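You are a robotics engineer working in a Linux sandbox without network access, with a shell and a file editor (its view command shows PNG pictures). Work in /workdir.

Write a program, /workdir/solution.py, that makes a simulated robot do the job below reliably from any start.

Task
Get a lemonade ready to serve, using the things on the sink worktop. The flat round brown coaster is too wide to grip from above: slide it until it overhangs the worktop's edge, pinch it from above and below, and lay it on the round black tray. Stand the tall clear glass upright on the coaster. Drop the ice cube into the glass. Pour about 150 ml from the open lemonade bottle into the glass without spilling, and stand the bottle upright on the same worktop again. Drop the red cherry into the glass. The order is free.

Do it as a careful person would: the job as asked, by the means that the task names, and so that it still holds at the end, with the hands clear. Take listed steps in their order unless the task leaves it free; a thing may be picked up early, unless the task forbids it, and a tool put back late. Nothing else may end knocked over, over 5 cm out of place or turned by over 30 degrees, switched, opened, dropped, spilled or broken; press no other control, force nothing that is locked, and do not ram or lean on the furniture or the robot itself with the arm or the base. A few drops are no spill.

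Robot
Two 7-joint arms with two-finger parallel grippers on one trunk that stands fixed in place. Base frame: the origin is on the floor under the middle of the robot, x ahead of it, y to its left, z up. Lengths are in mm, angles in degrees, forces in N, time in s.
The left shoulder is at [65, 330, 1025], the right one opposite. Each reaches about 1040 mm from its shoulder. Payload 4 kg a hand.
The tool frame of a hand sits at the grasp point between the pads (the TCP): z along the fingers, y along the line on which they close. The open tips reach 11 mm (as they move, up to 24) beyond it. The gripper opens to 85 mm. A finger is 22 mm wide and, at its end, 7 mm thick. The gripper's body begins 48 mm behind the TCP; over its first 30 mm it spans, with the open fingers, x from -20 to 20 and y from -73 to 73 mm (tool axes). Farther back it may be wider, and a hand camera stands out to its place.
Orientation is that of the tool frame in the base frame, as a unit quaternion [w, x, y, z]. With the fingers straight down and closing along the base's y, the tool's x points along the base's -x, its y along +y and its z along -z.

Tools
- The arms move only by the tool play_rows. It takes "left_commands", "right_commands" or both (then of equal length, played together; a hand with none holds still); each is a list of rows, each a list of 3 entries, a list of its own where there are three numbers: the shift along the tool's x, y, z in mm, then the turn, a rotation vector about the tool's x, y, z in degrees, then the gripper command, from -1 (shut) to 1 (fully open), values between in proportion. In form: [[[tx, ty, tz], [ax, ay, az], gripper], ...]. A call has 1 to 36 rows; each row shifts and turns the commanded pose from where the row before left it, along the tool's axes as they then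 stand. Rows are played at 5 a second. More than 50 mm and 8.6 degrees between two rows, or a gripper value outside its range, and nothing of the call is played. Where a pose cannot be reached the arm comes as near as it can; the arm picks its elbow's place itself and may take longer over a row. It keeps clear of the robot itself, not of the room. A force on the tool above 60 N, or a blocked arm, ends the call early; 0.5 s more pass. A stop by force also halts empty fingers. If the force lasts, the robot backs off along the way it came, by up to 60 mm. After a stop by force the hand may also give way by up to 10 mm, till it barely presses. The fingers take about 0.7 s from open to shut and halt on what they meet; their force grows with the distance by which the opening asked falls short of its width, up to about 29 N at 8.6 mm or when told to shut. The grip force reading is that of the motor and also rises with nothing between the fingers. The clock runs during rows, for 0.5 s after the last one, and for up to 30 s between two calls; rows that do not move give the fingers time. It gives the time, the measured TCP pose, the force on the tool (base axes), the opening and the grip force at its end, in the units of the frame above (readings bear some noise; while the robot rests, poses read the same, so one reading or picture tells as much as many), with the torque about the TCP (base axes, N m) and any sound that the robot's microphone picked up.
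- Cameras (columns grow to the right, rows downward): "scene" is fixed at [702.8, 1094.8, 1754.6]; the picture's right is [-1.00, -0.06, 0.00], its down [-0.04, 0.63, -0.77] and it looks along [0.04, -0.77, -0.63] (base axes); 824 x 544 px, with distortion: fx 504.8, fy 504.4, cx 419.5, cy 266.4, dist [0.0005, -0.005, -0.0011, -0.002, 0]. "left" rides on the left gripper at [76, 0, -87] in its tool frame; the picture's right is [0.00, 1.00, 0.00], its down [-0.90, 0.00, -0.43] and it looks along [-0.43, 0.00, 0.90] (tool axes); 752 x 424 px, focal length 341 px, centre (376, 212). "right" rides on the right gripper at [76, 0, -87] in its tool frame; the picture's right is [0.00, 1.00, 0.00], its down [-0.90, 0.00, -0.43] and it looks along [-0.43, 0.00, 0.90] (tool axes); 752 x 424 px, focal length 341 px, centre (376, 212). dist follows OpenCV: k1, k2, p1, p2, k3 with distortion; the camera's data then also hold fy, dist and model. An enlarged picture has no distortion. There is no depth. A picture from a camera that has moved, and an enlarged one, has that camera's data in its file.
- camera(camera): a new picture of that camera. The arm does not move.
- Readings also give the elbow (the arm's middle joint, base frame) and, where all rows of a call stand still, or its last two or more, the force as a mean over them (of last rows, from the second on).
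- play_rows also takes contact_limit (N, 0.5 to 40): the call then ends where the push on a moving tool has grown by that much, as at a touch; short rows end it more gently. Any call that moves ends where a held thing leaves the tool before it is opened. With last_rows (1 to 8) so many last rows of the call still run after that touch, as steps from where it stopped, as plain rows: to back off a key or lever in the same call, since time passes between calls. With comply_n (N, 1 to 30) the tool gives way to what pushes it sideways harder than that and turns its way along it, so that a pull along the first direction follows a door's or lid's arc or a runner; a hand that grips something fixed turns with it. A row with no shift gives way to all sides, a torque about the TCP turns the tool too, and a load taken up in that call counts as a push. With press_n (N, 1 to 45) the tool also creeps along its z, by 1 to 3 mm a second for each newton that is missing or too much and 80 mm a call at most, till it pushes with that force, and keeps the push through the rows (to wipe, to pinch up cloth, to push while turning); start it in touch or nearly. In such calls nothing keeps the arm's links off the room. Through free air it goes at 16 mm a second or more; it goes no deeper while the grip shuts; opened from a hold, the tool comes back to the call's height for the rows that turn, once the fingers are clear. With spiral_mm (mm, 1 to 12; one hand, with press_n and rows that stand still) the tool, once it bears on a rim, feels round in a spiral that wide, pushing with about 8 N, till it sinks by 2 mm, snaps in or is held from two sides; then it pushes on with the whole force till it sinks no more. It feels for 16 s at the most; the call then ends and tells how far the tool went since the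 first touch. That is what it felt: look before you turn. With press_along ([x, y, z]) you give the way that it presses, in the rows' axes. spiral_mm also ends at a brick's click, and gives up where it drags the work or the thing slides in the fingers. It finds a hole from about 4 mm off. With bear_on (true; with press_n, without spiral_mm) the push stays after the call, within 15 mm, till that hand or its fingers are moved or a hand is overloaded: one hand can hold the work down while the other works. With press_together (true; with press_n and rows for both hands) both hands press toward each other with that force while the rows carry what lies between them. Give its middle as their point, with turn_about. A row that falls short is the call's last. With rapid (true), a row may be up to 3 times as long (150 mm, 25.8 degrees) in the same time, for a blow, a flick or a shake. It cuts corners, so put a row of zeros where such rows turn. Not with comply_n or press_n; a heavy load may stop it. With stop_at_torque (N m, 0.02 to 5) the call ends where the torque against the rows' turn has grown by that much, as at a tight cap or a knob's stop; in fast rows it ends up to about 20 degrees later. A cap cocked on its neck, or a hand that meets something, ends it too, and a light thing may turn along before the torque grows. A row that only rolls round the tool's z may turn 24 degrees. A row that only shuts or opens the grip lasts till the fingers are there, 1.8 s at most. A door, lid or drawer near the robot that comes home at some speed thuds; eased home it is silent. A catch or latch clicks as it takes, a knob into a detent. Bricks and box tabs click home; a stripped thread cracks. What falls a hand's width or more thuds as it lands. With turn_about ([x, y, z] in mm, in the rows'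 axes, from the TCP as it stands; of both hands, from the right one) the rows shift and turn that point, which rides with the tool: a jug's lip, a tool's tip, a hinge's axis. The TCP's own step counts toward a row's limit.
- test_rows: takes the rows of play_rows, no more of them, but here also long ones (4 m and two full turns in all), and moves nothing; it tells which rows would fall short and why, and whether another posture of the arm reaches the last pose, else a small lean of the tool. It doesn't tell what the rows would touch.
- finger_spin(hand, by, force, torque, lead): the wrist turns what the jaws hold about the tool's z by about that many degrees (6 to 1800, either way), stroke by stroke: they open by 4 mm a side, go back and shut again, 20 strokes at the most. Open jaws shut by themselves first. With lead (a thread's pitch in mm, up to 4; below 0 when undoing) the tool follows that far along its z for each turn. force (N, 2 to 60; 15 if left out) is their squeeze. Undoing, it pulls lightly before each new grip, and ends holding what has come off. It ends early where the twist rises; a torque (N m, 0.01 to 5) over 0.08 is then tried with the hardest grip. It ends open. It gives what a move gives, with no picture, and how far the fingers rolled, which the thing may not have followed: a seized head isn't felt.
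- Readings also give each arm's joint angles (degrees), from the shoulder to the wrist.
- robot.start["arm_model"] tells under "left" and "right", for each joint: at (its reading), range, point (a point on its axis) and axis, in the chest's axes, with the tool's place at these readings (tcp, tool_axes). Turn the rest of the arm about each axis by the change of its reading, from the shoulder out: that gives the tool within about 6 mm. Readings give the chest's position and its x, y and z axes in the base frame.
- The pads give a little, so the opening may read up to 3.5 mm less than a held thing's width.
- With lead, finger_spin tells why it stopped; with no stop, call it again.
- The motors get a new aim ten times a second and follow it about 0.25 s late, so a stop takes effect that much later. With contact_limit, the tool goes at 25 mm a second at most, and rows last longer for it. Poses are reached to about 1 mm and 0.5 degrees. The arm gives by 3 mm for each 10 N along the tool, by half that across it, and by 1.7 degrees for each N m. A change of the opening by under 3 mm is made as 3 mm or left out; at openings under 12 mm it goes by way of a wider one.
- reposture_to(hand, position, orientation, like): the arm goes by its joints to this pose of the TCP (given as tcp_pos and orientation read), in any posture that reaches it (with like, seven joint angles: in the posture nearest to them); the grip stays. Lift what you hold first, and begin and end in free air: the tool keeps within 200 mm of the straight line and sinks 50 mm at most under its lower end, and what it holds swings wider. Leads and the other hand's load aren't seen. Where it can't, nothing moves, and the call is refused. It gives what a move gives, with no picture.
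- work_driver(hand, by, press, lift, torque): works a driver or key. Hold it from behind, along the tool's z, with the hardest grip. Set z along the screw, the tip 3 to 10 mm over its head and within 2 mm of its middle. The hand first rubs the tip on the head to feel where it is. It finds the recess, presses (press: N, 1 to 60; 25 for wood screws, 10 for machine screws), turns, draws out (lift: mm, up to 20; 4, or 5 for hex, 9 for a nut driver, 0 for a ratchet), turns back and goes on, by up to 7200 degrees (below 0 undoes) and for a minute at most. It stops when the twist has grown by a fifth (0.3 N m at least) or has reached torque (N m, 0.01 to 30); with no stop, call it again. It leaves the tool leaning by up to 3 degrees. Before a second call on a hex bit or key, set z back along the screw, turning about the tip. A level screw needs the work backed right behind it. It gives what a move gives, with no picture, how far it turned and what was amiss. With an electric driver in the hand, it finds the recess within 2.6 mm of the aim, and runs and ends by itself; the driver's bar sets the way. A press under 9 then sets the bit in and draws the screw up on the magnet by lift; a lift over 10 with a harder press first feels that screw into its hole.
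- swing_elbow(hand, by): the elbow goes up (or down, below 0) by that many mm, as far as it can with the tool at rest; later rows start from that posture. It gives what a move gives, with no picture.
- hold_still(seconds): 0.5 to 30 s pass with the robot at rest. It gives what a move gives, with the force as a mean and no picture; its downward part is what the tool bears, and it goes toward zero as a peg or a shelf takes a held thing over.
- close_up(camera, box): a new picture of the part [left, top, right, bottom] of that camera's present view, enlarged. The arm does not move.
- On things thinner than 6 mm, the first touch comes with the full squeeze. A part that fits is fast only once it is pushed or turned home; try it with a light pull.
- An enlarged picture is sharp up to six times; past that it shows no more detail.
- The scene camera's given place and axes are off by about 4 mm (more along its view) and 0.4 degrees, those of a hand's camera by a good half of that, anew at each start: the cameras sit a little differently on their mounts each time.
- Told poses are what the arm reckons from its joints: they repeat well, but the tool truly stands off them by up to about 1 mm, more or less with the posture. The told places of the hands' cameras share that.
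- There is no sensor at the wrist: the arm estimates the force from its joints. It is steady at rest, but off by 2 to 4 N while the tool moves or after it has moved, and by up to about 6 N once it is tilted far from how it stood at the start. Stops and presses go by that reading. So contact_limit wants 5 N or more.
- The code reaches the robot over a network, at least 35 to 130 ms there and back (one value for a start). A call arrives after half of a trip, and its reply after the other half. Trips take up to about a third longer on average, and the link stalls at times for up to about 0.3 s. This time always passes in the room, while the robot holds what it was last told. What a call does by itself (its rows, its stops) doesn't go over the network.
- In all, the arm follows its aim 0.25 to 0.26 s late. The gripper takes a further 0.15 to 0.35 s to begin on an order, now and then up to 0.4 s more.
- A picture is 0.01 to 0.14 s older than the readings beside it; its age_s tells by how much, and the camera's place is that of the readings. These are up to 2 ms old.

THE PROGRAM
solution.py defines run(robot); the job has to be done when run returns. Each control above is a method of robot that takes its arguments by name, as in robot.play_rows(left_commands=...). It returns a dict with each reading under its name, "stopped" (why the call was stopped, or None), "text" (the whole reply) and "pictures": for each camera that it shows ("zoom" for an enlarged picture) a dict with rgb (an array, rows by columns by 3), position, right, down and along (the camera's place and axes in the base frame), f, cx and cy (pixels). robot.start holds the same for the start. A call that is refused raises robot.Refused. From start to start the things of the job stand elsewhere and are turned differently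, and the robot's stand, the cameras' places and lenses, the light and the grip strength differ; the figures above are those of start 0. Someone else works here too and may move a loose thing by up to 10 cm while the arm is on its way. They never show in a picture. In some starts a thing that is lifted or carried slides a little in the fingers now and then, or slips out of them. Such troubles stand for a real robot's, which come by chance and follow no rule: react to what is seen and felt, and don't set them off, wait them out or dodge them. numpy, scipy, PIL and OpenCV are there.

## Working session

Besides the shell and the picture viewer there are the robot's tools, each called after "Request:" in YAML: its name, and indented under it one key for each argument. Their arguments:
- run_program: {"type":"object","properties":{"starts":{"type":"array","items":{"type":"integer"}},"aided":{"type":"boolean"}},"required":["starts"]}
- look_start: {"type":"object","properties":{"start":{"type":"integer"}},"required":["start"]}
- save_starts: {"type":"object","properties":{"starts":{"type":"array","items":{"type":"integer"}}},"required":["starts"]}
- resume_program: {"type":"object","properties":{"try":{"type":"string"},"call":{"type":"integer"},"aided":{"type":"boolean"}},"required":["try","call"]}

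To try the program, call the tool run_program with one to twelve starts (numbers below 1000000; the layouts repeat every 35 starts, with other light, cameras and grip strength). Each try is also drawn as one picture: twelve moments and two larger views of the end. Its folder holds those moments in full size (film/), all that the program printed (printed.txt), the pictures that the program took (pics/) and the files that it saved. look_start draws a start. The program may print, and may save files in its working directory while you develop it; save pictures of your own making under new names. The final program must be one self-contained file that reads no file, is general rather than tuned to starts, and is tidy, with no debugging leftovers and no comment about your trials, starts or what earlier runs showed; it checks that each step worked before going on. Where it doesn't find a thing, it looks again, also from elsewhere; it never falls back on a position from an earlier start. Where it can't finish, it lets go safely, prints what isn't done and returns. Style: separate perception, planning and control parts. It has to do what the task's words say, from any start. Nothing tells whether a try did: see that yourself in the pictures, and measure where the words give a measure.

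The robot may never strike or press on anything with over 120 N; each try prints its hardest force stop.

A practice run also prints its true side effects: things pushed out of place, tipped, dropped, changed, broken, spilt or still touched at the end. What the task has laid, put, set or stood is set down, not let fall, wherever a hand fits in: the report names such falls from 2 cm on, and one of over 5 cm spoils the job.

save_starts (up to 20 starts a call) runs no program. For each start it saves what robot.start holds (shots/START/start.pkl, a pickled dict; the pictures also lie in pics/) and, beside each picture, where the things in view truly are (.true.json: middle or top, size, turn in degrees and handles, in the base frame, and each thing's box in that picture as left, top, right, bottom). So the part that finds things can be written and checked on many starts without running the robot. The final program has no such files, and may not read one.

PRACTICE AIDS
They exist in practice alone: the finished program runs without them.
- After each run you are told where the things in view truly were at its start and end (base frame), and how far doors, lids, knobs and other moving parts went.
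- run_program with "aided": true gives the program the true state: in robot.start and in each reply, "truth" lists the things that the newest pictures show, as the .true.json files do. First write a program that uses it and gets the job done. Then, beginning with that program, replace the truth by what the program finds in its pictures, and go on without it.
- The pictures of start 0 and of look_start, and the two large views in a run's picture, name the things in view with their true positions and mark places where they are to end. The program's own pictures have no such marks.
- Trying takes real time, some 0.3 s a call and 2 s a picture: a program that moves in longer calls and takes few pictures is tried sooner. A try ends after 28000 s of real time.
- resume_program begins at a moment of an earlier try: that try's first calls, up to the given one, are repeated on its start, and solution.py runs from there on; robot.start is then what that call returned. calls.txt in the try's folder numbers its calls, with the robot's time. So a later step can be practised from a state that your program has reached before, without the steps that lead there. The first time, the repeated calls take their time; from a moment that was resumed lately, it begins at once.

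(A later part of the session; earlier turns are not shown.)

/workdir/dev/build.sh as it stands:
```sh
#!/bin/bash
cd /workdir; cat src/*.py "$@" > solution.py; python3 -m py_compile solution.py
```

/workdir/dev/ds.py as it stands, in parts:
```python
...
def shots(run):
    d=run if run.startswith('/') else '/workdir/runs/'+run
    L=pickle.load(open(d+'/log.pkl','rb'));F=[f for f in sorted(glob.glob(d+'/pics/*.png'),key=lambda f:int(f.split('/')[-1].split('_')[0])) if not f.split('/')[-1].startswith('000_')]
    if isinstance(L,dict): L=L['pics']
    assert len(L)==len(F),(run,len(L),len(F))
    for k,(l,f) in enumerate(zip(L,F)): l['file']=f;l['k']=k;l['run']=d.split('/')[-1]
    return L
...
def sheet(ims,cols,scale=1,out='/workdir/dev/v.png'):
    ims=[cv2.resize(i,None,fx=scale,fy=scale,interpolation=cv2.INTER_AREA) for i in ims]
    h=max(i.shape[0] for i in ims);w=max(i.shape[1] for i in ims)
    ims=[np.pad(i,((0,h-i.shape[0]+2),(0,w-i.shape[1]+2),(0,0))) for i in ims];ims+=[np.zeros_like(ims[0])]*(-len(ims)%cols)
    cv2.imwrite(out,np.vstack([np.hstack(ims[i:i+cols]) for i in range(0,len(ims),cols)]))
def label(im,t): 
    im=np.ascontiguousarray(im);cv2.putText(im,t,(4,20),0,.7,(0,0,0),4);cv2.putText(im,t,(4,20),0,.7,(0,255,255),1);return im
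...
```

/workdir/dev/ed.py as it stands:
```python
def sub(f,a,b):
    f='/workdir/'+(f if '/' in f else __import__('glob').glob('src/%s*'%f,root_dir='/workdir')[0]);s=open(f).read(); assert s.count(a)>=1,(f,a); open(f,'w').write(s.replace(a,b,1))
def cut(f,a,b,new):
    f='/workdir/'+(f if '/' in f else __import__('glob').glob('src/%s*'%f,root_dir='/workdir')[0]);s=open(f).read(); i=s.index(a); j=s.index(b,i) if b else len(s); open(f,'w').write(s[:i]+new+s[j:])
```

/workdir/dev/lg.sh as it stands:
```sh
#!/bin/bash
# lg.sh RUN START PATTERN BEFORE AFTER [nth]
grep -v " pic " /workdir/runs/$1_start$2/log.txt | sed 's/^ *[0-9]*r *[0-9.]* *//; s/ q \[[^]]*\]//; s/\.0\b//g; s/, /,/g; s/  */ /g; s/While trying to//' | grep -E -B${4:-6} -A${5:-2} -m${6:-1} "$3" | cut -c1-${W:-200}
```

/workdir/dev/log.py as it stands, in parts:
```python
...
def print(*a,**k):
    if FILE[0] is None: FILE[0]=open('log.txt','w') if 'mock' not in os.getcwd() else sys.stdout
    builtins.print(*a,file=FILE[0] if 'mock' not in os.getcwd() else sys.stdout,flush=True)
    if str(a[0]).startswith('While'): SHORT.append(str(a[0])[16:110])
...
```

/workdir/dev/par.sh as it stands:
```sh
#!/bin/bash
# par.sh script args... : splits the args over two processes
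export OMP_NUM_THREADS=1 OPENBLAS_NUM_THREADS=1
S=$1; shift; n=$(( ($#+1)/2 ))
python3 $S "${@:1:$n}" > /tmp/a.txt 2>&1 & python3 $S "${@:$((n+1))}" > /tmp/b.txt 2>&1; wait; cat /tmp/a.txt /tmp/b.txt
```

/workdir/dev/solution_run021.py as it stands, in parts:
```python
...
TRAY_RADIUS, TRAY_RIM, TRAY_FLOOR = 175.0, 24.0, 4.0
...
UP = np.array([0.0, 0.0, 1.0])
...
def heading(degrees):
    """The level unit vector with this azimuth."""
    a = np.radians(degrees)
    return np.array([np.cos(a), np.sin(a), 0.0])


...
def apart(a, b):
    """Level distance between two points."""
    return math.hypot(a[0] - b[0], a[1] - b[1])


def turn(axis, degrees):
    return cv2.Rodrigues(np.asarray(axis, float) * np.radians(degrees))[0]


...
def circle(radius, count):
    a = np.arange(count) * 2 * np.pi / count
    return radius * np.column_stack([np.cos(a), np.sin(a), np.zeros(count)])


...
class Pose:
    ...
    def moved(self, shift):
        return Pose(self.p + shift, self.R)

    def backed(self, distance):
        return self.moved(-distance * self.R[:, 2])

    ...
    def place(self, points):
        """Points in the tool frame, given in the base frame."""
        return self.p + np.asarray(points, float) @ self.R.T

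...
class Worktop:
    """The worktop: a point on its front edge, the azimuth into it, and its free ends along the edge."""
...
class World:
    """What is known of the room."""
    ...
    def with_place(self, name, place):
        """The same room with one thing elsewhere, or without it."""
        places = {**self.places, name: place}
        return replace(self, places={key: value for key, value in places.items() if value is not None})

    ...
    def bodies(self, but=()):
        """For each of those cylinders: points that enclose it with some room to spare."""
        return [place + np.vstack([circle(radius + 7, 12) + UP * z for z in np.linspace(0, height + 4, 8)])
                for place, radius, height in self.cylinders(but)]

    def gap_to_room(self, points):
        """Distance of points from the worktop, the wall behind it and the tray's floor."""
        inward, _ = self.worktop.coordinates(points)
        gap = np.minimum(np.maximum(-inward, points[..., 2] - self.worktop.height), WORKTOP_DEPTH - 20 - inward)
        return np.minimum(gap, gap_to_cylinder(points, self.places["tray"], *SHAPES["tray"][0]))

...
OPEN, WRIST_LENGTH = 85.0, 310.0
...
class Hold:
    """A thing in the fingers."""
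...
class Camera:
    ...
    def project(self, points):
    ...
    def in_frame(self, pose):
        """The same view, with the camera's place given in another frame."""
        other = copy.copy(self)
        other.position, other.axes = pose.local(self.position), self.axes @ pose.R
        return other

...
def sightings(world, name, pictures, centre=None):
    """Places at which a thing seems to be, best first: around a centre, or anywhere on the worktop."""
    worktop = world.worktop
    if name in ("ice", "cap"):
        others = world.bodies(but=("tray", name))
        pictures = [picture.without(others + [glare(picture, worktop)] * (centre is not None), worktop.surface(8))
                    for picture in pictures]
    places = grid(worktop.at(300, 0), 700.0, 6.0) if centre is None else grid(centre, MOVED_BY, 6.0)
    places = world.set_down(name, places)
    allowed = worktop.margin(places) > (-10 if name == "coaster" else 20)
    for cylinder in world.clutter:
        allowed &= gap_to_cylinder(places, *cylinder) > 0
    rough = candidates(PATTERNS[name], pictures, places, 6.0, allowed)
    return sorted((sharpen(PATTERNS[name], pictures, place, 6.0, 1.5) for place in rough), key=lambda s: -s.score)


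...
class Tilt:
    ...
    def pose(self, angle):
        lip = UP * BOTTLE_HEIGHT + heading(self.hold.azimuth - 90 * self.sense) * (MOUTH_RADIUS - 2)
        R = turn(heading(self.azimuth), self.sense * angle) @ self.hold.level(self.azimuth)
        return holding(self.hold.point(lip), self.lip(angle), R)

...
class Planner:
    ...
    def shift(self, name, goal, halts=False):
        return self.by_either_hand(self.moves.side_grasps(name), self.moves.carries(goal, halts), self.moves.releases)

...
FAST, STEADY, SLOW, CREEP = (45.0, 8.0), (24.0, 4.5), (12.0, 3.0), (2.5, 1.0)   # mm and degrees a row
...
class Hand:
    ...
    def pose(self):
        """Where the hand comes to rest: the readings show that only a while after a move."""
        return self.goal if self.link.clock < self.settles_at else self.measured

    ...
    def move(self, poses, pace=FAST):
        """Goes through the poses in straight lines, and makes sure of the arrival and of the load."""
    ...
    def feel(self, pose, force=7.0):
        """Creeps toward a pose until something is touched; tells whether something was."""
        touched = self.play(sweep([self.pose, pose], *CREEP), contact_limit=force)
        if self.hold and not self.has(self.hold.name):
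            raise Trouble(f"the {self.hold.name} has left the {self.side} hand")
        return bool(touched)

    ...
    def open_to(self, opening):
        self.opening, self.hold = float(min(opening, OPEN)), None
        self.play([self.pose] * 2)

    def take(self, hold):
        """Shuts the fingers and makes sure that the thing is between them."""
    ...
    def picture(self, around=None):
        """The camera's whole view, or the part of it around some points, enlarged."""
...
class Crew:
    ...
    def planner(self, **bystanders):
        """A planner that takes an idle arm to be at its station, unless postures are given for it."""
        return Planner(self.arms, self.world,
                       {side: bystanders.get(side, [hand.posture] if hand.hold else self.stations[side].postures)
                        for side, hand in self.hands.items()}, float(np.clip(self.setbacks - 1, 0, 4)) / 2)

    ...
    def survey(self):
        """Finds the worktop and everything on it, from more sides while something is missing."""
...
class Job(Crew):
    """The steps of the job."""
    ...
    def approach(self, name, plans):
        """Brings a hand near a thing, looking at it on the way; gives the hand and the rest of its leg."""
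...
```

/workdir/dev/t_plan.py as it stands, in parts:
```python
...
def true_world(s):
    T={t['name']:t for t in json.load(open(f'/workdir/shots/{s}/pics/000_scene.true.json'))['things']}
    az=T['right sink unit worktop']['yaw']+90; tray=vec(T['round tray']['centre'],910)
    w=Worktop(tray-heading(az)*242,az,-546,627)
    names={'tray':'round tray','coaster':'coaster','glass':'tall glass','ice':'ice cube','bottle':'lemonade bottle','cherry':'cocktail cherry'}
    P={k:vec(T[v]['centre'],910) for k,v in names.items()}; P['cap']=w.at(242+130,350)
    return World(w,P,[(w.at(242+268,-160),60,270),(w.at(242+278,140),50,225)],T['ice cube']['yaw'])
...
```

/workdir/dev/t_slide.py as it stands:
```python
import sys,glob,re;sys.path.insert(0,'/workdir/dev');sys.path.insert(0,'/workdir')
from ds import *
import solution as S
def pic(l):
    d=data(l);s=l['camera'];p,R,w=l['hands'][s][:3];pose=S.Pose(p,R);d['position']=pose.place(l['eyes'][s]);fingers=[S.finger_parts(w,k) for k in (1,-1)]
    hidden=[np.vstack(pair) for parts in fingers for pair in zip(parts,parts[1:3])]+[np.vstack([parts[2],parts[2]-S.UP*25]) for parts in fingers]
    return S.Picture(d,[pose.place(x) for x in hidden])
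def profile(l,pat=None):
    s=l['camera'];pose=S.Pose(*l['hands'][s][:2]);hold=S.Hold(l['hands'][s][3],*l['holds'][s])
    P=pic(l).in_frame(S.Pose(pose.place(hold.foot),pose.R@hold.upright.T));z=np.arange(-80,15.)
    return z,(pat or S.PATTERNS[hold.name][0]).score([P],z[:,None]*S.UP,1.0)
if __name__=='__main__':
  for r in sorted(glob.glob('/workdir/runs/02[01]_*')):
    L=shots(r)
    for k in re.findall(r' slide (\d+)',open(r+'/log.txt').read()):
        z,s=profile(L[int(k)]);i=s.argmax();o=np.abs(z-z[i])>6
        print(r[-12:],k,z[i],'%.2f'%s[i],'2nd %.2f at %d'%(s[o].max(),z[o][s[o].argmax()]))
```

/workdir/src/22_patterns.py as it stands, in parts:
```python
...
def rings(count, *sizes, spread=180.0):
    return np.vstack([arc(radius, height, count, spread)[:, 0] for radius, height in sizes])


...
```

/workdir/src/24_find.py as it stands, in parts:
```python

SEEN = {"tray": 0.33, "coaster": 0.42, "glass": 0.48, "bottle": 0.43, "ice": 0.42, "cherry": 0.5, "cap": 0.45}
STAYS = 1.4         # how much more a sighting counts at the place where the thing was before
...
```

View /workdir/dev/v.png

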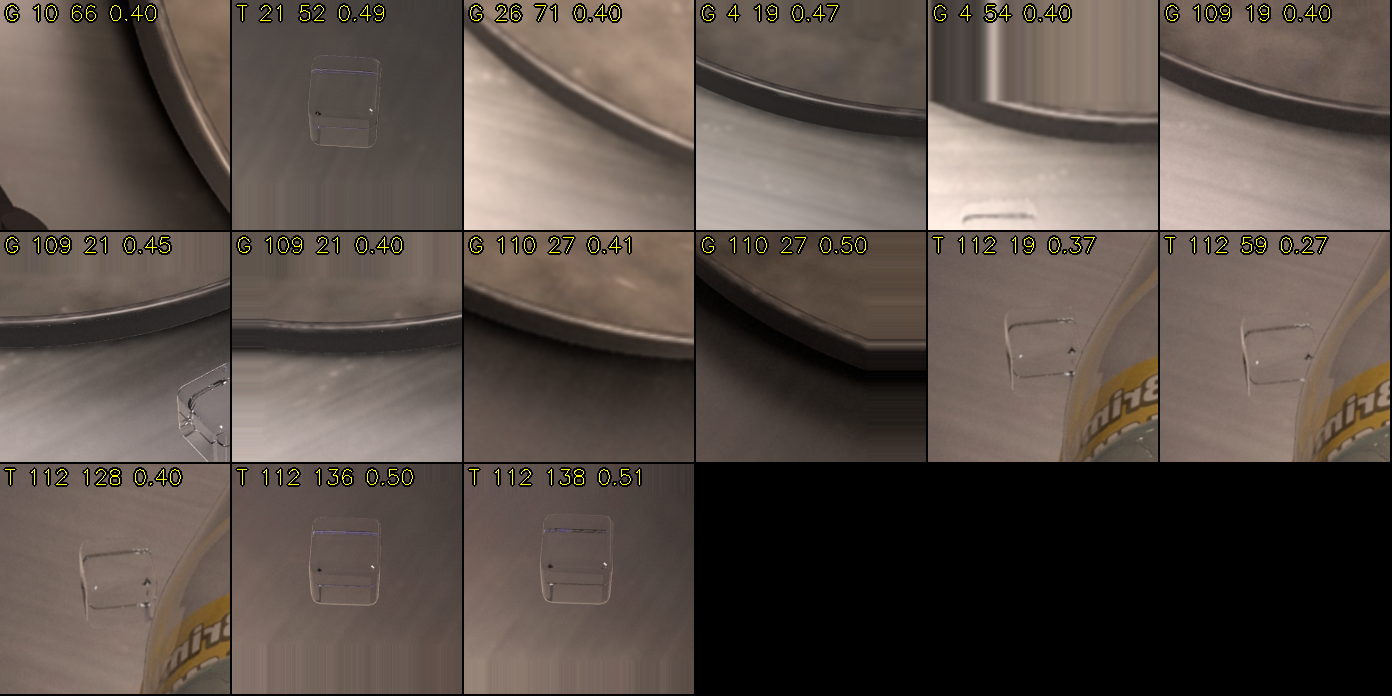

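```bash
cd /workdir && python3 - <<'E'
import sys;sys.path.insert(0,'dev')
from ed import *
sub('15','''    def gap_to_room(self''','''    def rim(self):
        """For each short piece of the tray's rim: points that enclose it."""
        posts = self.places["tray"] + np.array([circle(radius, 24) + UP * z for z in (0, TRAY_RIM + 2)
                                                for radius in (TRAY_RADIUS - 20, TRAY_RADIUS + 4)])
        return list(np.vstack([posts, np.roll(posts, 1, 1)]).swapaxes(0, 1))

    def gap_to_room(self''')
sub('24','others = world.bodies(but=("tray", name))','others = world.bodies(but=("tray", name)) + world.rim()')
E
dev/build.sh dev/log.py
cat > dev/t_ice9.py <<'E'
import sys;sys.path.insert(0,'/workdir/dev')
from t_ice3 import *
import time
for r in sys.argv[1:]:
    n=int(r.split('start')[1]);W=true_world(n%35);L=shots('/workdir/'+r);T=[];G=[];t0=time.time()
    final=[x['places']['ice'] for x in L if x['tag'].startswith('drop') and 'ice' in x['places']][:1]
    true=lambda f:min(S.apart(f.place,p) for p in [W.places['ice']]+final)
    world=lambda l:S.World(S.Worktop(*l['world'][0]),dict(l['places']),l['world'][1]) if 'world' in l else W
    first=[l for l in L if l['tag']=='inspect:ice'][0]
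    P=[pic(l) for l in L[:first['k']] if l['tag']=='survey' and l['camera']!='scene'][2:]
    F=S.sightings(world(first).with_place('ice',None),'ice',P);sv=['%s%.2f'%('*'*(true(f)<15),f.score) for f in F[:4]];del P
    for l in L:
        if l['tag'] in('inspect:ice','approach:ice') and l['tool']=='camera':
            P=[pic(l),pic(L[l['k']+1])]
            centre=P[0].position+ (lambda d:d*(P[0].position[2]-922)/-d[2])(P[1].axes[2]+(376-P[1].centre[0])/P[1].focal[0]*P[1].axes[0]+(212-P[1].centre[1])/P[1].focal[0]*P[1].axes[1]);centre[2]=910
            F=S.sightings(world(l).with_place('ice',None),'ice',P,centre)
            T+=['%s%.2f'%(l['tag'][0],f.score) for f in F if true(f)<=10][:1];G+=[(round(f.score,2),l['k']) for f in F if true(f)>25]
    print(n,'survey',*sv,'|',*T,'ghost',max(G),'%.0fs'%(time.time()-t0),flush=True)
E
time dev/par.sh dev/t_ice9.py runs/02[01]_*
```

```text
0 survey *0.53 0.38 0.35 0.35 | i0.66 a0.66 a0.69 ghost (0.36, 115) 33s
10 survey *0.50 0.40 0.40 0.39 | i0.70 a0.81 a0.81 ghost (0.38, 66) 29s
14 survey *0.63 0.40 0.27 0.27 | i0.62 i0.61 a0.70 a0.78 ghost (0.27, 66) 33s
2 survey *0.49 0.34 0.34 0.32 | i0.69 a0.75 a0.80 ghost (0.07, 52) 27s
21 survey 0.47 *0.45 0.41 0.31 | i0.73 a0.57 a0.55 ghost (0.27, 54) 26s
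22 survey *0.57 0.31 0.30 0.23 | i0.73 a0.76 a0.78 ghost (0.15, 19) 28s
26 survey 0.39 0.38 0.36 0.35 | i0.66 i0.58 a0.70 a0.73 ghost (0.31, 33) 48s
30 survey *0.56 0.41 0.34 0.33 | i0.66 a0.59 a0.57 ghost (0.33, 54) 29s
4 survey *0.46 0.38 0.37 0.37 | i0.62 i0.55 a0.62 a0.66 ghost (0.22, 19) 29s
6 survey *0.45 0.37 0.33 0.24 | i0.64 i0.55 a0.72 a0.75 ghost (0.19, 62) 27s
106 survey *0.53 0.41 0.41 0.40 | i0.61 i0.63 a0.79 a0.71 ghost (0.16, 19) 29s
108 survey *0.46 0.31 0.31 0.29 | i0.66 i0.56 a0.70 a0.75 ghost (0.38, 56) 32s
109 survey *0.48 0.38 0.28 0.20 | i0.55 i0.67 a0.70 a0.72 ghost (0.2, 54) 30s
110 survey 0.53 *0.42 0.34 0.33 | i0.65 i0.65 ghost (0.3, 19) 34s
112 survey *0.43 0.37 0.35 0.35 | i0.36 i0.53 i0.66 i0.27 i0.53 i0.65 i0.39 i0.54 i0.67 a0.67 a0.50 a0.53 ghost (0.26, 27) 56s
113 survey *0.46 0.36 0.34 0.29 | i0.52 a0.67 a0.65 a0.62 i0.71 i0.56 a0.60 a0.73 a0.73 ghost (0.29, 60) 36s
114 survey *0.59 0.37 0.34 0.34 | i0.60 i0.62 a0.70 a0.71 ghost (0.15, 56) 30s
116 survey *0.58 0.37 0.33 0.27 | i0.64 i0.60 a0.56 a0.59 ghost (0.07, 52) 27s
117 survey *0.52 0.41 0.39 0.39 | i0.67 a0.73 a0.73 ghost (0.24, 52) 29s
118 survey *0.50 0.39 0.39 0.38 | i0.75 a0.72 a0.72 ghost (0.14, 58) 27s
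120 survey *0.57 0.38 0.29 0.29 | i0.63 i0.69 a0.65 a0.63 ghost (0.37, 58) 30s
131 survey *0.43 0.38 0.37 0.36 | i0.66 i0.58 a0.62 a0.66 ghost (0.25, 56) 27s
real	5m58.417s
user	10m58.475s
sys	0m30.127s
```

```bash
cd /workdir && ls runs/021_start110 runs/022_start109; cat runs/021_start110/printed.txt | tail -20; W=230 dev/lg.sh 021 110 "slide" 14 12; grep -h " slide " runs/02[01]_*/log.txt | awk '{$1="";$2="";print}' | sort | uniq -c
```

```text
runs/021_start110:
calls.txt
film
film.png
log.pkl
log.txt
pics
printed.txt
solution.py

runs/022_start109:
calls.txt
film
film.png
printed.txt
solution.py
UNDONE; ['lay the coaster on the tray', 'stand the glass on the coaster', 'drop the ice into the glass', 'drop the cherry into the glass', 'pour the lemonade']; ml 0; clock 396; stand the glass on the coaster: no way was found to take the glass.; stand the glass on the coaster: no way was found to take the glass.; stand the glass on the coaster: no way was found to take the glass.; stand the glass on the coaster: no way was found to take the glass.; stand the glass on the coaster: no way was found to take the glass.; stand the glass on the coaster: no way was found to take the glass.
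254.1 r play 6 [663,-280,1024] F [0,2,0] w 85.2 0.1 
 look 43 approach:glass 0.62 0.21 err [802,-314,910]
256.1 r play 3 [716,-294,1014] F [0,3,-1] w 85.2 0.1 
 look 45 approach:glass 0.66 0.22 err [803,-314,910]
257.6 r play 2 [741,-299,1010] F [1,2,0] w 85.2 0.1 
 look 47 approach:glass 0.70 0.22 err [804,-314,910]
259.1 r play 1 [763,-305,1006] F [0,2,0] w 85.2 0.1 
 look 49 approach:glass 0.73 0.22 err [804,-315,910]
260.4 r play 1 [784,-310,1002] F [0,1,0] w 85.2 0 
 look 51 approach:glass 0.68 0.24 err [804,-314,910]
261.9 r play 2 [805,-315,998] F [-1,1,-1] w 85.2 0 
263.8 r play 1 [805,-314,998] F [0,2,-1] w 62 41.2 
265.3 r play 3 [804,-314,1064] F [2,2,-4] w 62 41.2 
268.1 r play 10 [674,-168,1067] F [1,0,3] w 63.2 41.8 
 slide 53 [0. 0. 0.] False
 look 54 stand:coaster 0.65 0.26 err [725,40,914]
271.3 r play 9 [725,41,1064] F [0,0,1] w 62.8 42.1 
272.9 r play 29 [726,42,1064] F [1,1,0] w 62.8 42.1 stopped in row 5 (right hand): the force on the tool changed by as much as was asked; the commanded pose now l ["stopped in row 5 (right hand): the force on the tool changed by a
274.4 r play 29 [726,41,1064] F [2,1,1] w 62.8 41.9 stopped in row 5 (right hand): the force on the tool changed by as much as was asked; the commanded pose now l ["stopped in row 5 (right hand): the force on the tool changed by a
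275.7 r play 1 [726,40,1064] F [1,0,0] w 84.8 0.1 
277.7 r play 7 [614,-22,1098] F [2,1,0] w 84.8 0.1 
 look 56 stand:coaster 0.30 0.30 err [725,40,914] MOVED glass [-43. -45. -6.] err [681,-4,914]
 stand the glass on the coaster: the coaster is not in sight.
283.2 r play 17 [291,-658,1274] F [1,1,-3] w 84.8 0.1 
290.3 l play 26 [588,41,1008] F [-3,1,0] w 85.2 0.2 
293.8 l play 6 [587,41,1270] F [-2,2,0] w 85.2 0.1 
302.2 l repo 0 [628,137,1269] F [-1,-1,0] w 85.2 0 
      3   [ 0. -0. -0.] True
      2   [ 0. -0. 0.] True
      1   [-0. -0. -0.] True
      2   [-0. -0. 0.] True
      2   [-0. 0. 0.] True
      3   [-1. 0. 0.] True
      1   [-2. -0. 1.] True
      1   [-3. 0. 1.] True
      1   [-7. -0. 1.] True
      1   [-7. 0. 1.] True
      4   [0. 0. 0.] False
      1   [0. 0. 0.] True
```

```bash
cd /workdir && grep -l -i "fell\|dropped\|fall" runs/*/*.txt | grep -v "log.txt" | head; ls runs/021_start110/*.*
```

```text
runs/003_start0/printed.txt
runs/010_start2/printed.txt
runs/021_start110/calls.txt
runs/021_start110/film.png
runs/021_start110/log.pkl
runs/021_start110/log.txt
runs/021_start110/printed.txt
runs/021_start110/solution.py
```

```bash
cd /workdir && cat > dev/t_held.py <<'E'
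import sys;sys.path.insert(0,'/workdir/dev')
from t_slide import *
def last(r,tag):
    L=shots(r);A=[l for l in L if l['tag']==tag and l['tool']=='camera'];return A[-1] if A else None
if __name__=='__main__':
    ims=[]
    for r in sorted(glob.glob('/workdir/runs/021_*'))[:7]:
        l=last(r,'approach:bottle')
        if not l: continue
        im=cv2.imread(l['file']);P=pic(l);b=l['places']['bottle']
        for rad,z,c in((32,60.5,(0,0,255)),(33,123,(0,255,0)),(15.5,217,(255,0,0))):
            for u,v in P.project(b+S.rings(24,(rad,z))): cv2.circle(im,(int(u),int(v)),2,c,-1)
        R=l['hands'][l['camera']][1];ims.append(label(im,'%s p%.0f'%(r[-3:],np.degrees(np.arcsin(-R[2,2])))))
    sheet(ims,3,.7)
E
python3 dev/t_held.py
```

```text
(no output)
```

View /workdir/dev/v.png

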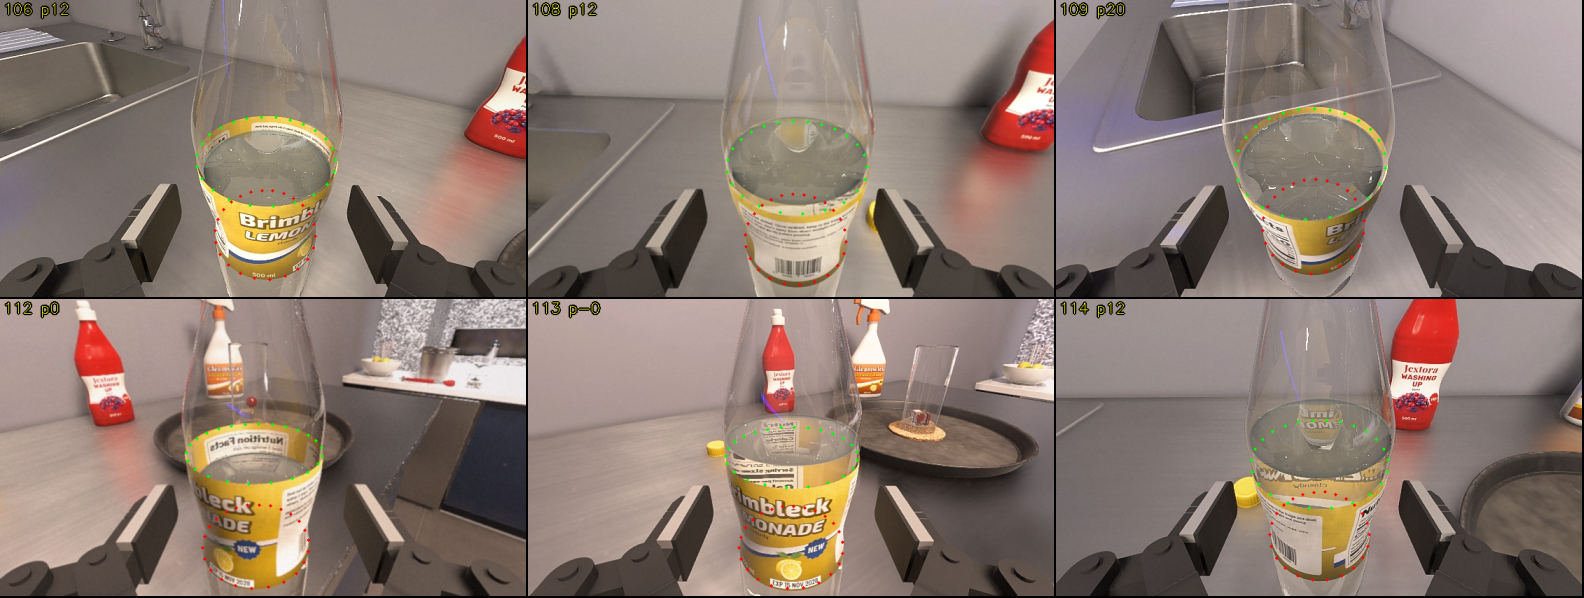

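```bash
cd /workdir && sed -i 's/"ice": 0.42, "cherry"/"ice": 0.44, "cherry"/' src/24_find.py && cat > dev/exp6.py <<'E'

def work(self):
    self.survey()
    for name in ('bottle','glass'):
        for _ in range(3):
            try:
                plans=self.planner().shift(name,self.world.places[name])
                hand,leg=self.approach(name,plans);hand.move(leg.poses,SLOW);base=hand.pose
                for dz in (0,14,30,48,0):
                    hand.move([base.moved(UP*dz)],SLOW)
                    try: hand.take(leg.takes)
                    except Trouble: continue
                    CUR['tag']='held:%s:%d'%(name,dz);hand.picture();hand.open_to(OPEN)
                hand.take(leg.takes);CUR['tag']='held:%s:0'%name;hand.picture()
                hand.move([base.moved(UP*48)],STEADY);hand.picture()
                for dx,a in((-60,15),(-30,-20),(0,0)):
                    hand.move([Pose(base.p+UP*48+heading(leg.takes.azimuth)*dx,turn(UP,a)@base.R)],STEADY);hand.picture()
                hand.feel(base.moved(-UP*15));hand.open_to(OPEN);hand.move([hand.pose.backed(90),hand.pose.backed(130).moved(UP*60)]);break
            except Trouble as e: print('While trying to exp',e)
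    return []
Job.work=work
E
dev/build.sh dev/log.py dev/exp6.py
```

```text
(no output)
```

Request:
run_program:
  starts: [109,112,114,120,113,108]

```text
start 109: the program ran to its end; ended at 632 s after 334 calls; force stops 0; side effects: none; picture: runs/023_start109/film.png
truly, at the start (base frame, mm): coaster middle [182.0, -715.0, 913.0], turned 174.0 degrees; round tray middle [544.0, -474.0, 922.0], turned 135.0 degrees; tall glass middle [445.0, -911.0, 985.0], turned 61.0 degrees; ice cube middle [427.0, -283.0, 922.0], turned -133.0 degrees; lemonade bottle middle [908.0, -185.0, 1026.0], turned 2.0 degrees; right sink unit worktop top [621.0, -493.0, 910.0], turned -135.0 degrees; cocktail cherry middle [304.0, -488.0, 919.0], turned 135.0 degrees
truly, at the end (base frame, mm): coaster middle [182.0, -715.0, 913.0], turned 174.0 degrees; round tray middle [544.0, -474.0, 922.0], turned 135.0 degrees; tall glass middle [445.0, -911.0, 985.0], turned 62.0 degrees; ice cube middle [427.0, -283.0, 922.0], turned -133.0 degrees; lemonade bottle middle [911.0, -186.0, 1026.0], turned 0.0 degrees; right sink unit worktop top [621.0, -493.0, 910.0], turned -135.0 degrees; cocktail cherry middle [304.0, -488.0, 919.0], turned 135.0 degrees; spray bottle middle [621.0, -776.0, 1045.0], turned -165.0 degrees
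truly, parts that move: spray bottle trigger turns from 0 (shut) to 20 (open) degrees: -0 at the start, -0 to -0 on the way, -0 at the end
UNDONE; []; ml 0; clock 632

start 112: the program ran to its end; ended at 269 s after 171 calls; force stops 0; side effects: none; picture: runs/023_start112/film.png
truly, at the start (base frame, mm): coaster middle [695.0, -215.0, 913.0], turned 8.0 degrees; round tray middle [820.0, 50.0, 922.0], turned 180.0 degrees; tall glass middle [702.0, -343.0, 985.0], turned -9.0 degrees; ice cube middle [727.0, 362.0, 922.0], turned 28.0 degrees; lemonade bottle middle [613.0, 283.0, 1026.0], turned 171.0 degrees; right sink unit worktop top [888.0, 90.0, 910.0], turned -90.0 degrees; cocktail cherry middle [660.0, -130.0, 919.0], turned 180.0 degrees
truly, at the end (base frame, mm): coaster middle [695.0, -215.0, 913.0], turned 8.0 degrees; round tray middle [820.0, 50.0, 922.0], turned 180.0 degrees; tall glass middle [702.0, -344.0, 985.0], turned -9.0 degrees; ice cube middle [727.0, 362.0, 922.0], turned 28.0 degrees; lemonade bottle middle [615.0, 284.0, 1026.0], turned 171.0 degrees; right sink unit worktop top [888.0, 90.0, 910.0], turned -90.0 degrees; cocktail cherry middle [660.0, -130.0, 919.0], turned 180.0 degrees
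UNDONE; []; ml 0; clock 269

start 114: the program ran to its end; ended at 287 s after 165 calls; force stops 0; side effects: none; picture: runs/023_start114/film.png
truly, at the start (base frame, mm): coaster middle [644.0, -297.0, 913.0], turned -4.0 degrees; round tray middle [770.0, 50.0, 922.0], turned 180.0 degrees; tall glass middle [802.0, -349.0, 985.0], turned -87.0 degrees; ice cube middle [608.0, 486.0, 922.0], turned -97.0 degrees; lemonade bottle middle [818.0, 325.0, 1026.0], turned 103.0 degrees; right sink unit worktop top [838.0, 90.0, 910.0], turned -90.0 degrees; cocktail cherry middle [610.0, -130.0, 919.0], turned 180.0 degrees
truly, at the end (base frame, mm): coaster middle [644.0, -297.0, 913.0], turned -4.0 degrees; round tray middle [770.0, 50.0, 922.0], turned 180.0 degrees; tall glass middle [803.0, -349.0, 985.0], turned -87.0 degrees; ice cube middle [608.0, 486.0, 922.0], turned -97.0 degrees; lemonade bottle middle [820.0, 328.0, 1026.0], turned 105.0 degrees; right sink unit worktop top [838.0, 90.0, 910.0], turned -90.0 degrees; cocktail cherry middle [610.0, -130.0, 919.0], turned 180.0 degrees
truly, parts that move: spray bottle trigger turns from 0 (shut) to 20 (open) degrees: -0 at the start, -0 to -0 on the way, -0 at the end
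UNDONE; []; ml 0; clock 287

start 120: the program ran to its end; ended at 245 s after 156 calls; force stops 0; side effects: none; picture: runs/023_start120/film.png
truly, at the start (base frame, mm): coaster middle [711.0, -321.0, 913.0], turned -13.0 degrees; round tray middle [720.0, 0.0, 922.0], turned 180.0 degrees; tall glass middle [841.0, -427.0, 985.0], turned -36.0 degrees; ice cube middle [594.0, 306.0, 922.0], turned 107.0 degrees; lemonade bottle middle [521.0, 373.0, 1026.0], turned -96.0 degrees; right sink unit worktop top [788.0, 40.0, 910.0], turned -90.0 degrees; cocktail cherry middle [560.0, -180.0, 919.0], turned 180.0 degrees
truly, at the end (base frame, mm): coaster middle [711.0, -321.0, 913.0], turned -13.0 degrees; round tray middle [720.0, 0.0, 922.0], turned 180.0 degrees; tall glass middle [842.0, -427.0, 985.0], turned -35.0 degrees; ice cube middle [594.0, 306.0, 922.0], turned 107.0 degrees; lemonade bottle middle [522.0, 375.0, 1026.0], turned -96.0 degrees; right sink unit worktop top [788.0, 40.0, 910.0], turned -90.0 degrees; cocktail cherry middle [560.0, -180.0, 919.0], turned 180.0 degrees; spray bottle middle [988.0, -160.0, 1045.0], turned -120.0 degrees; spray bottle trigger middle [1006.0, -128.0, 1135.0], turned to -0.0 degrees (shut 0.0, open 20.0)
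truly, parts that move: spray bottle trigger turns from 0 (shut) to 20 (open) degrees: -0 at the start, -0 to -0 on the way, -0 at the end
UNDONE; []; ml 0; clock 245

start 113: the program ran to its end; ended at 299 s after 161 calls; force stops 0; side effects: none; picture: runs/023_start113/film.png
truly, at the start (base frame, mm): coaster middle [647.0, -214.0, 913.0], turned 82.0 degrees; round tray middle [720.0, 50.0, 922.0], turned 180.0 degrees; tall glass middle [959.0, -305.0, 985.0], turned -76.0 degrees; ice cube middle [805.0, 387.0, 922.0], turned -161.0 degrees; lemonade bottle middle [582.0, 434.0, 1026.0], turned -144.0 degrees; right sink unit worktop top [788.0, 91.0, 910.0], turned -90.0 degrees; cocktail cherry middle [560.0, -130.0, 919.0], turned -180.0 degrees
truly, at the end (base frame, mm): coaster middle [647.0, -214.0, 913.0], turned 82.0 degrees; round tray middle [720.0, 50.0, 922.0], turned 180.0 degrees; tall glass middle [960.0, -306.0, 985.0], turned -75.0 degrees; ice cube middle [805.0, 387.0, 922.0], turned -161.0 degrees; lemonade bottle middle [586.0, 433.0, 1026.0], turned -141.0 degrees; right sink unit worktop top [788.0, 91.0, 910.0], turned -90.0 degrees; cocktail cherry middle [560.0, -130.0, 919.0], turned -180.0 degrees; spray bottle middle [988.0, -109.0, 1045.0], turned -120.0 degrees; spray bottle trigger middle [1006.0, -78.0, 1135.0], turned to -0.0 degrees (shut 0.0, open 20.0)
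truly, parts that move: spray bottle trigger turns from 0 (shut) to 20 (open) degrees: -0 at the start, -0 to -0 on the way, -0 at the end
UNDONE; []; ml 0; clock 298

start 108: the program ran to its end; ended at 259 s after 160 calls; force stops 0; side effects: none; picture: runs/023_start108/film.png
truly, at the start (base frame, mm): coaster middle [534.0, -479.0, 913.0], turned 0.0 degrees; round tray middle [720.0, -50.0, 922.0], turned 180.0 degrees; tall glass middle [802.0, -306.0, 985.0], turned -15.0 degrees; ice cube middle [642.0, 280.0, 922.0], turned 47.0 degrees; lemonade bottle middle [792.0, 380.0, 1026.0], turned 156.0 degrees; right sink unit worktop top [788.0, -10.0, 910.0], turned -90.0 degrees; cocktail cherry middle [560.0, -230.0, 919.0], turned 180.0 degrees
truly, at the end (base frame, mm): coaster middle [534.0, -479.0, 913.0], turned 0.0 degrees; round tray middle [720.0, -50.0, 922.0], turned 180.0 degrees; tall glass middle [802.0, -306.0, 985.0], turned -14.0 degrees; ice cube middle [642.0, 280.0, 922.0], turned 47.0 degrees; lemonade bottle middle [793.0, 380.0, 1026.0], turned 156.0 degrees; right sink unit worktop top [788.0, -10.0, 910.0], turned -90.0 degrees; cocktail cherry middle [560.0, -230.0, 919.0], turned 180.0 degrees; spray bottle middle [988.0, -210.0, 1045.0], turned -120.0 degrees; spray bottle trigger middle [1006.0, -178.0, 1135.0], turned to -0.0 degrees (shut 0.0, open 20.0)
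truly, parts that move: spray bottle trigger turns from 0 (shut) to 20 (open) degrees: -0 at the start, -0 to -0 on the way, -0 at the end
UNDONE; []; ml 0; clock 259
```

```bash
cd /workdir && grep -E "inspect [0-9]|survey [a-z]|While" runs/023_start109/log.txt | grep -v " pic " | cut -c1-250; cat > dev/t_held.py <<'E'
import sys;sys.path.insert(0,'/workdir/dev')
from t_slide import *
def held(name):
    for r in sorted(glob.glob('/workdir/runs/023_*')):
        for l in shots(r):
            if l['tag'].startswith('held:'+name): yield l,int(l['tag'].split(':')[2])
def frame(l):
    s=l['camera'];pose=S.Pose(*l['hands'][s][:2]);hold=S.Hold(l['hands'][s][3],*l['holds'][s])
    return pic(l).in_frame(S.Pose(pose.place(hold.foot),pose.R@hold.upright.T)),hold
if __name__=='__main__':
    ims=[]
    for l,dz in held('bottle'):
        if l['run'][-3:] not in('109','113','114'): continue
        im=cv2.imread(l['file']);P,h=frame(l)
        for rad,z,c in((32,60.5,(0,0,255)),(33,123,(0,255,0)),(15.5,217,(255,0,0))):
            for u,v in P.project(S.rings(24,(rad,z-dz))): cv2.circle(im,(int(u),int(v)),2,c,-1)
        ims.append(label(im[:,150:600],'%s %d w%.0f'%(l['run'][-3:],dz,l['hands'][l['camera']][2])))
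    sheet([i for k,i in enumerate(ims) if k%10 in(0,1,2,3,7)],5,.6)
E
python3 dev/t_held.py
```

```text
      inspect 17 ice [ 426. -281.  910.] False 0.44 0.37 
      inspect 23 ice [ 447. -606.  910.] False 0.15 0.14 
      inspect 29 ice [ 401. -563.  910.] False 0.17 0.17 
      inspect 35 ice [ 370. -494.  910.] False 0.14 0.13 
      inspect 57 ice [ 404. -570.  910.] False 0.19 0.17 
      inspect 63 ice [ 398. -560.  910.] False 0.21 0.21 
      inspect 69 ice [ 432. -599.  910.] False 0.17 0.17 
      inspect 73 ice [ 424. -286.  910.] True 0.58 0.18 [427.0, -283.0, 910.0]
      survey tray  [546.0, -471.0, 910.0]; bottle 0.63 0.10 [908.0, -185.0, 910.0]; coaster 0.80 0.26 [181.0, -712.0, 910.0]; cherry 0.76 0.21 [304.0, -486.0, 910.0]; cap 0.70 0.18 [882.0, -317.0, 910.0]; glass 0.61 0.23 [444.0, -909.0, 910.0]; ice 0
```

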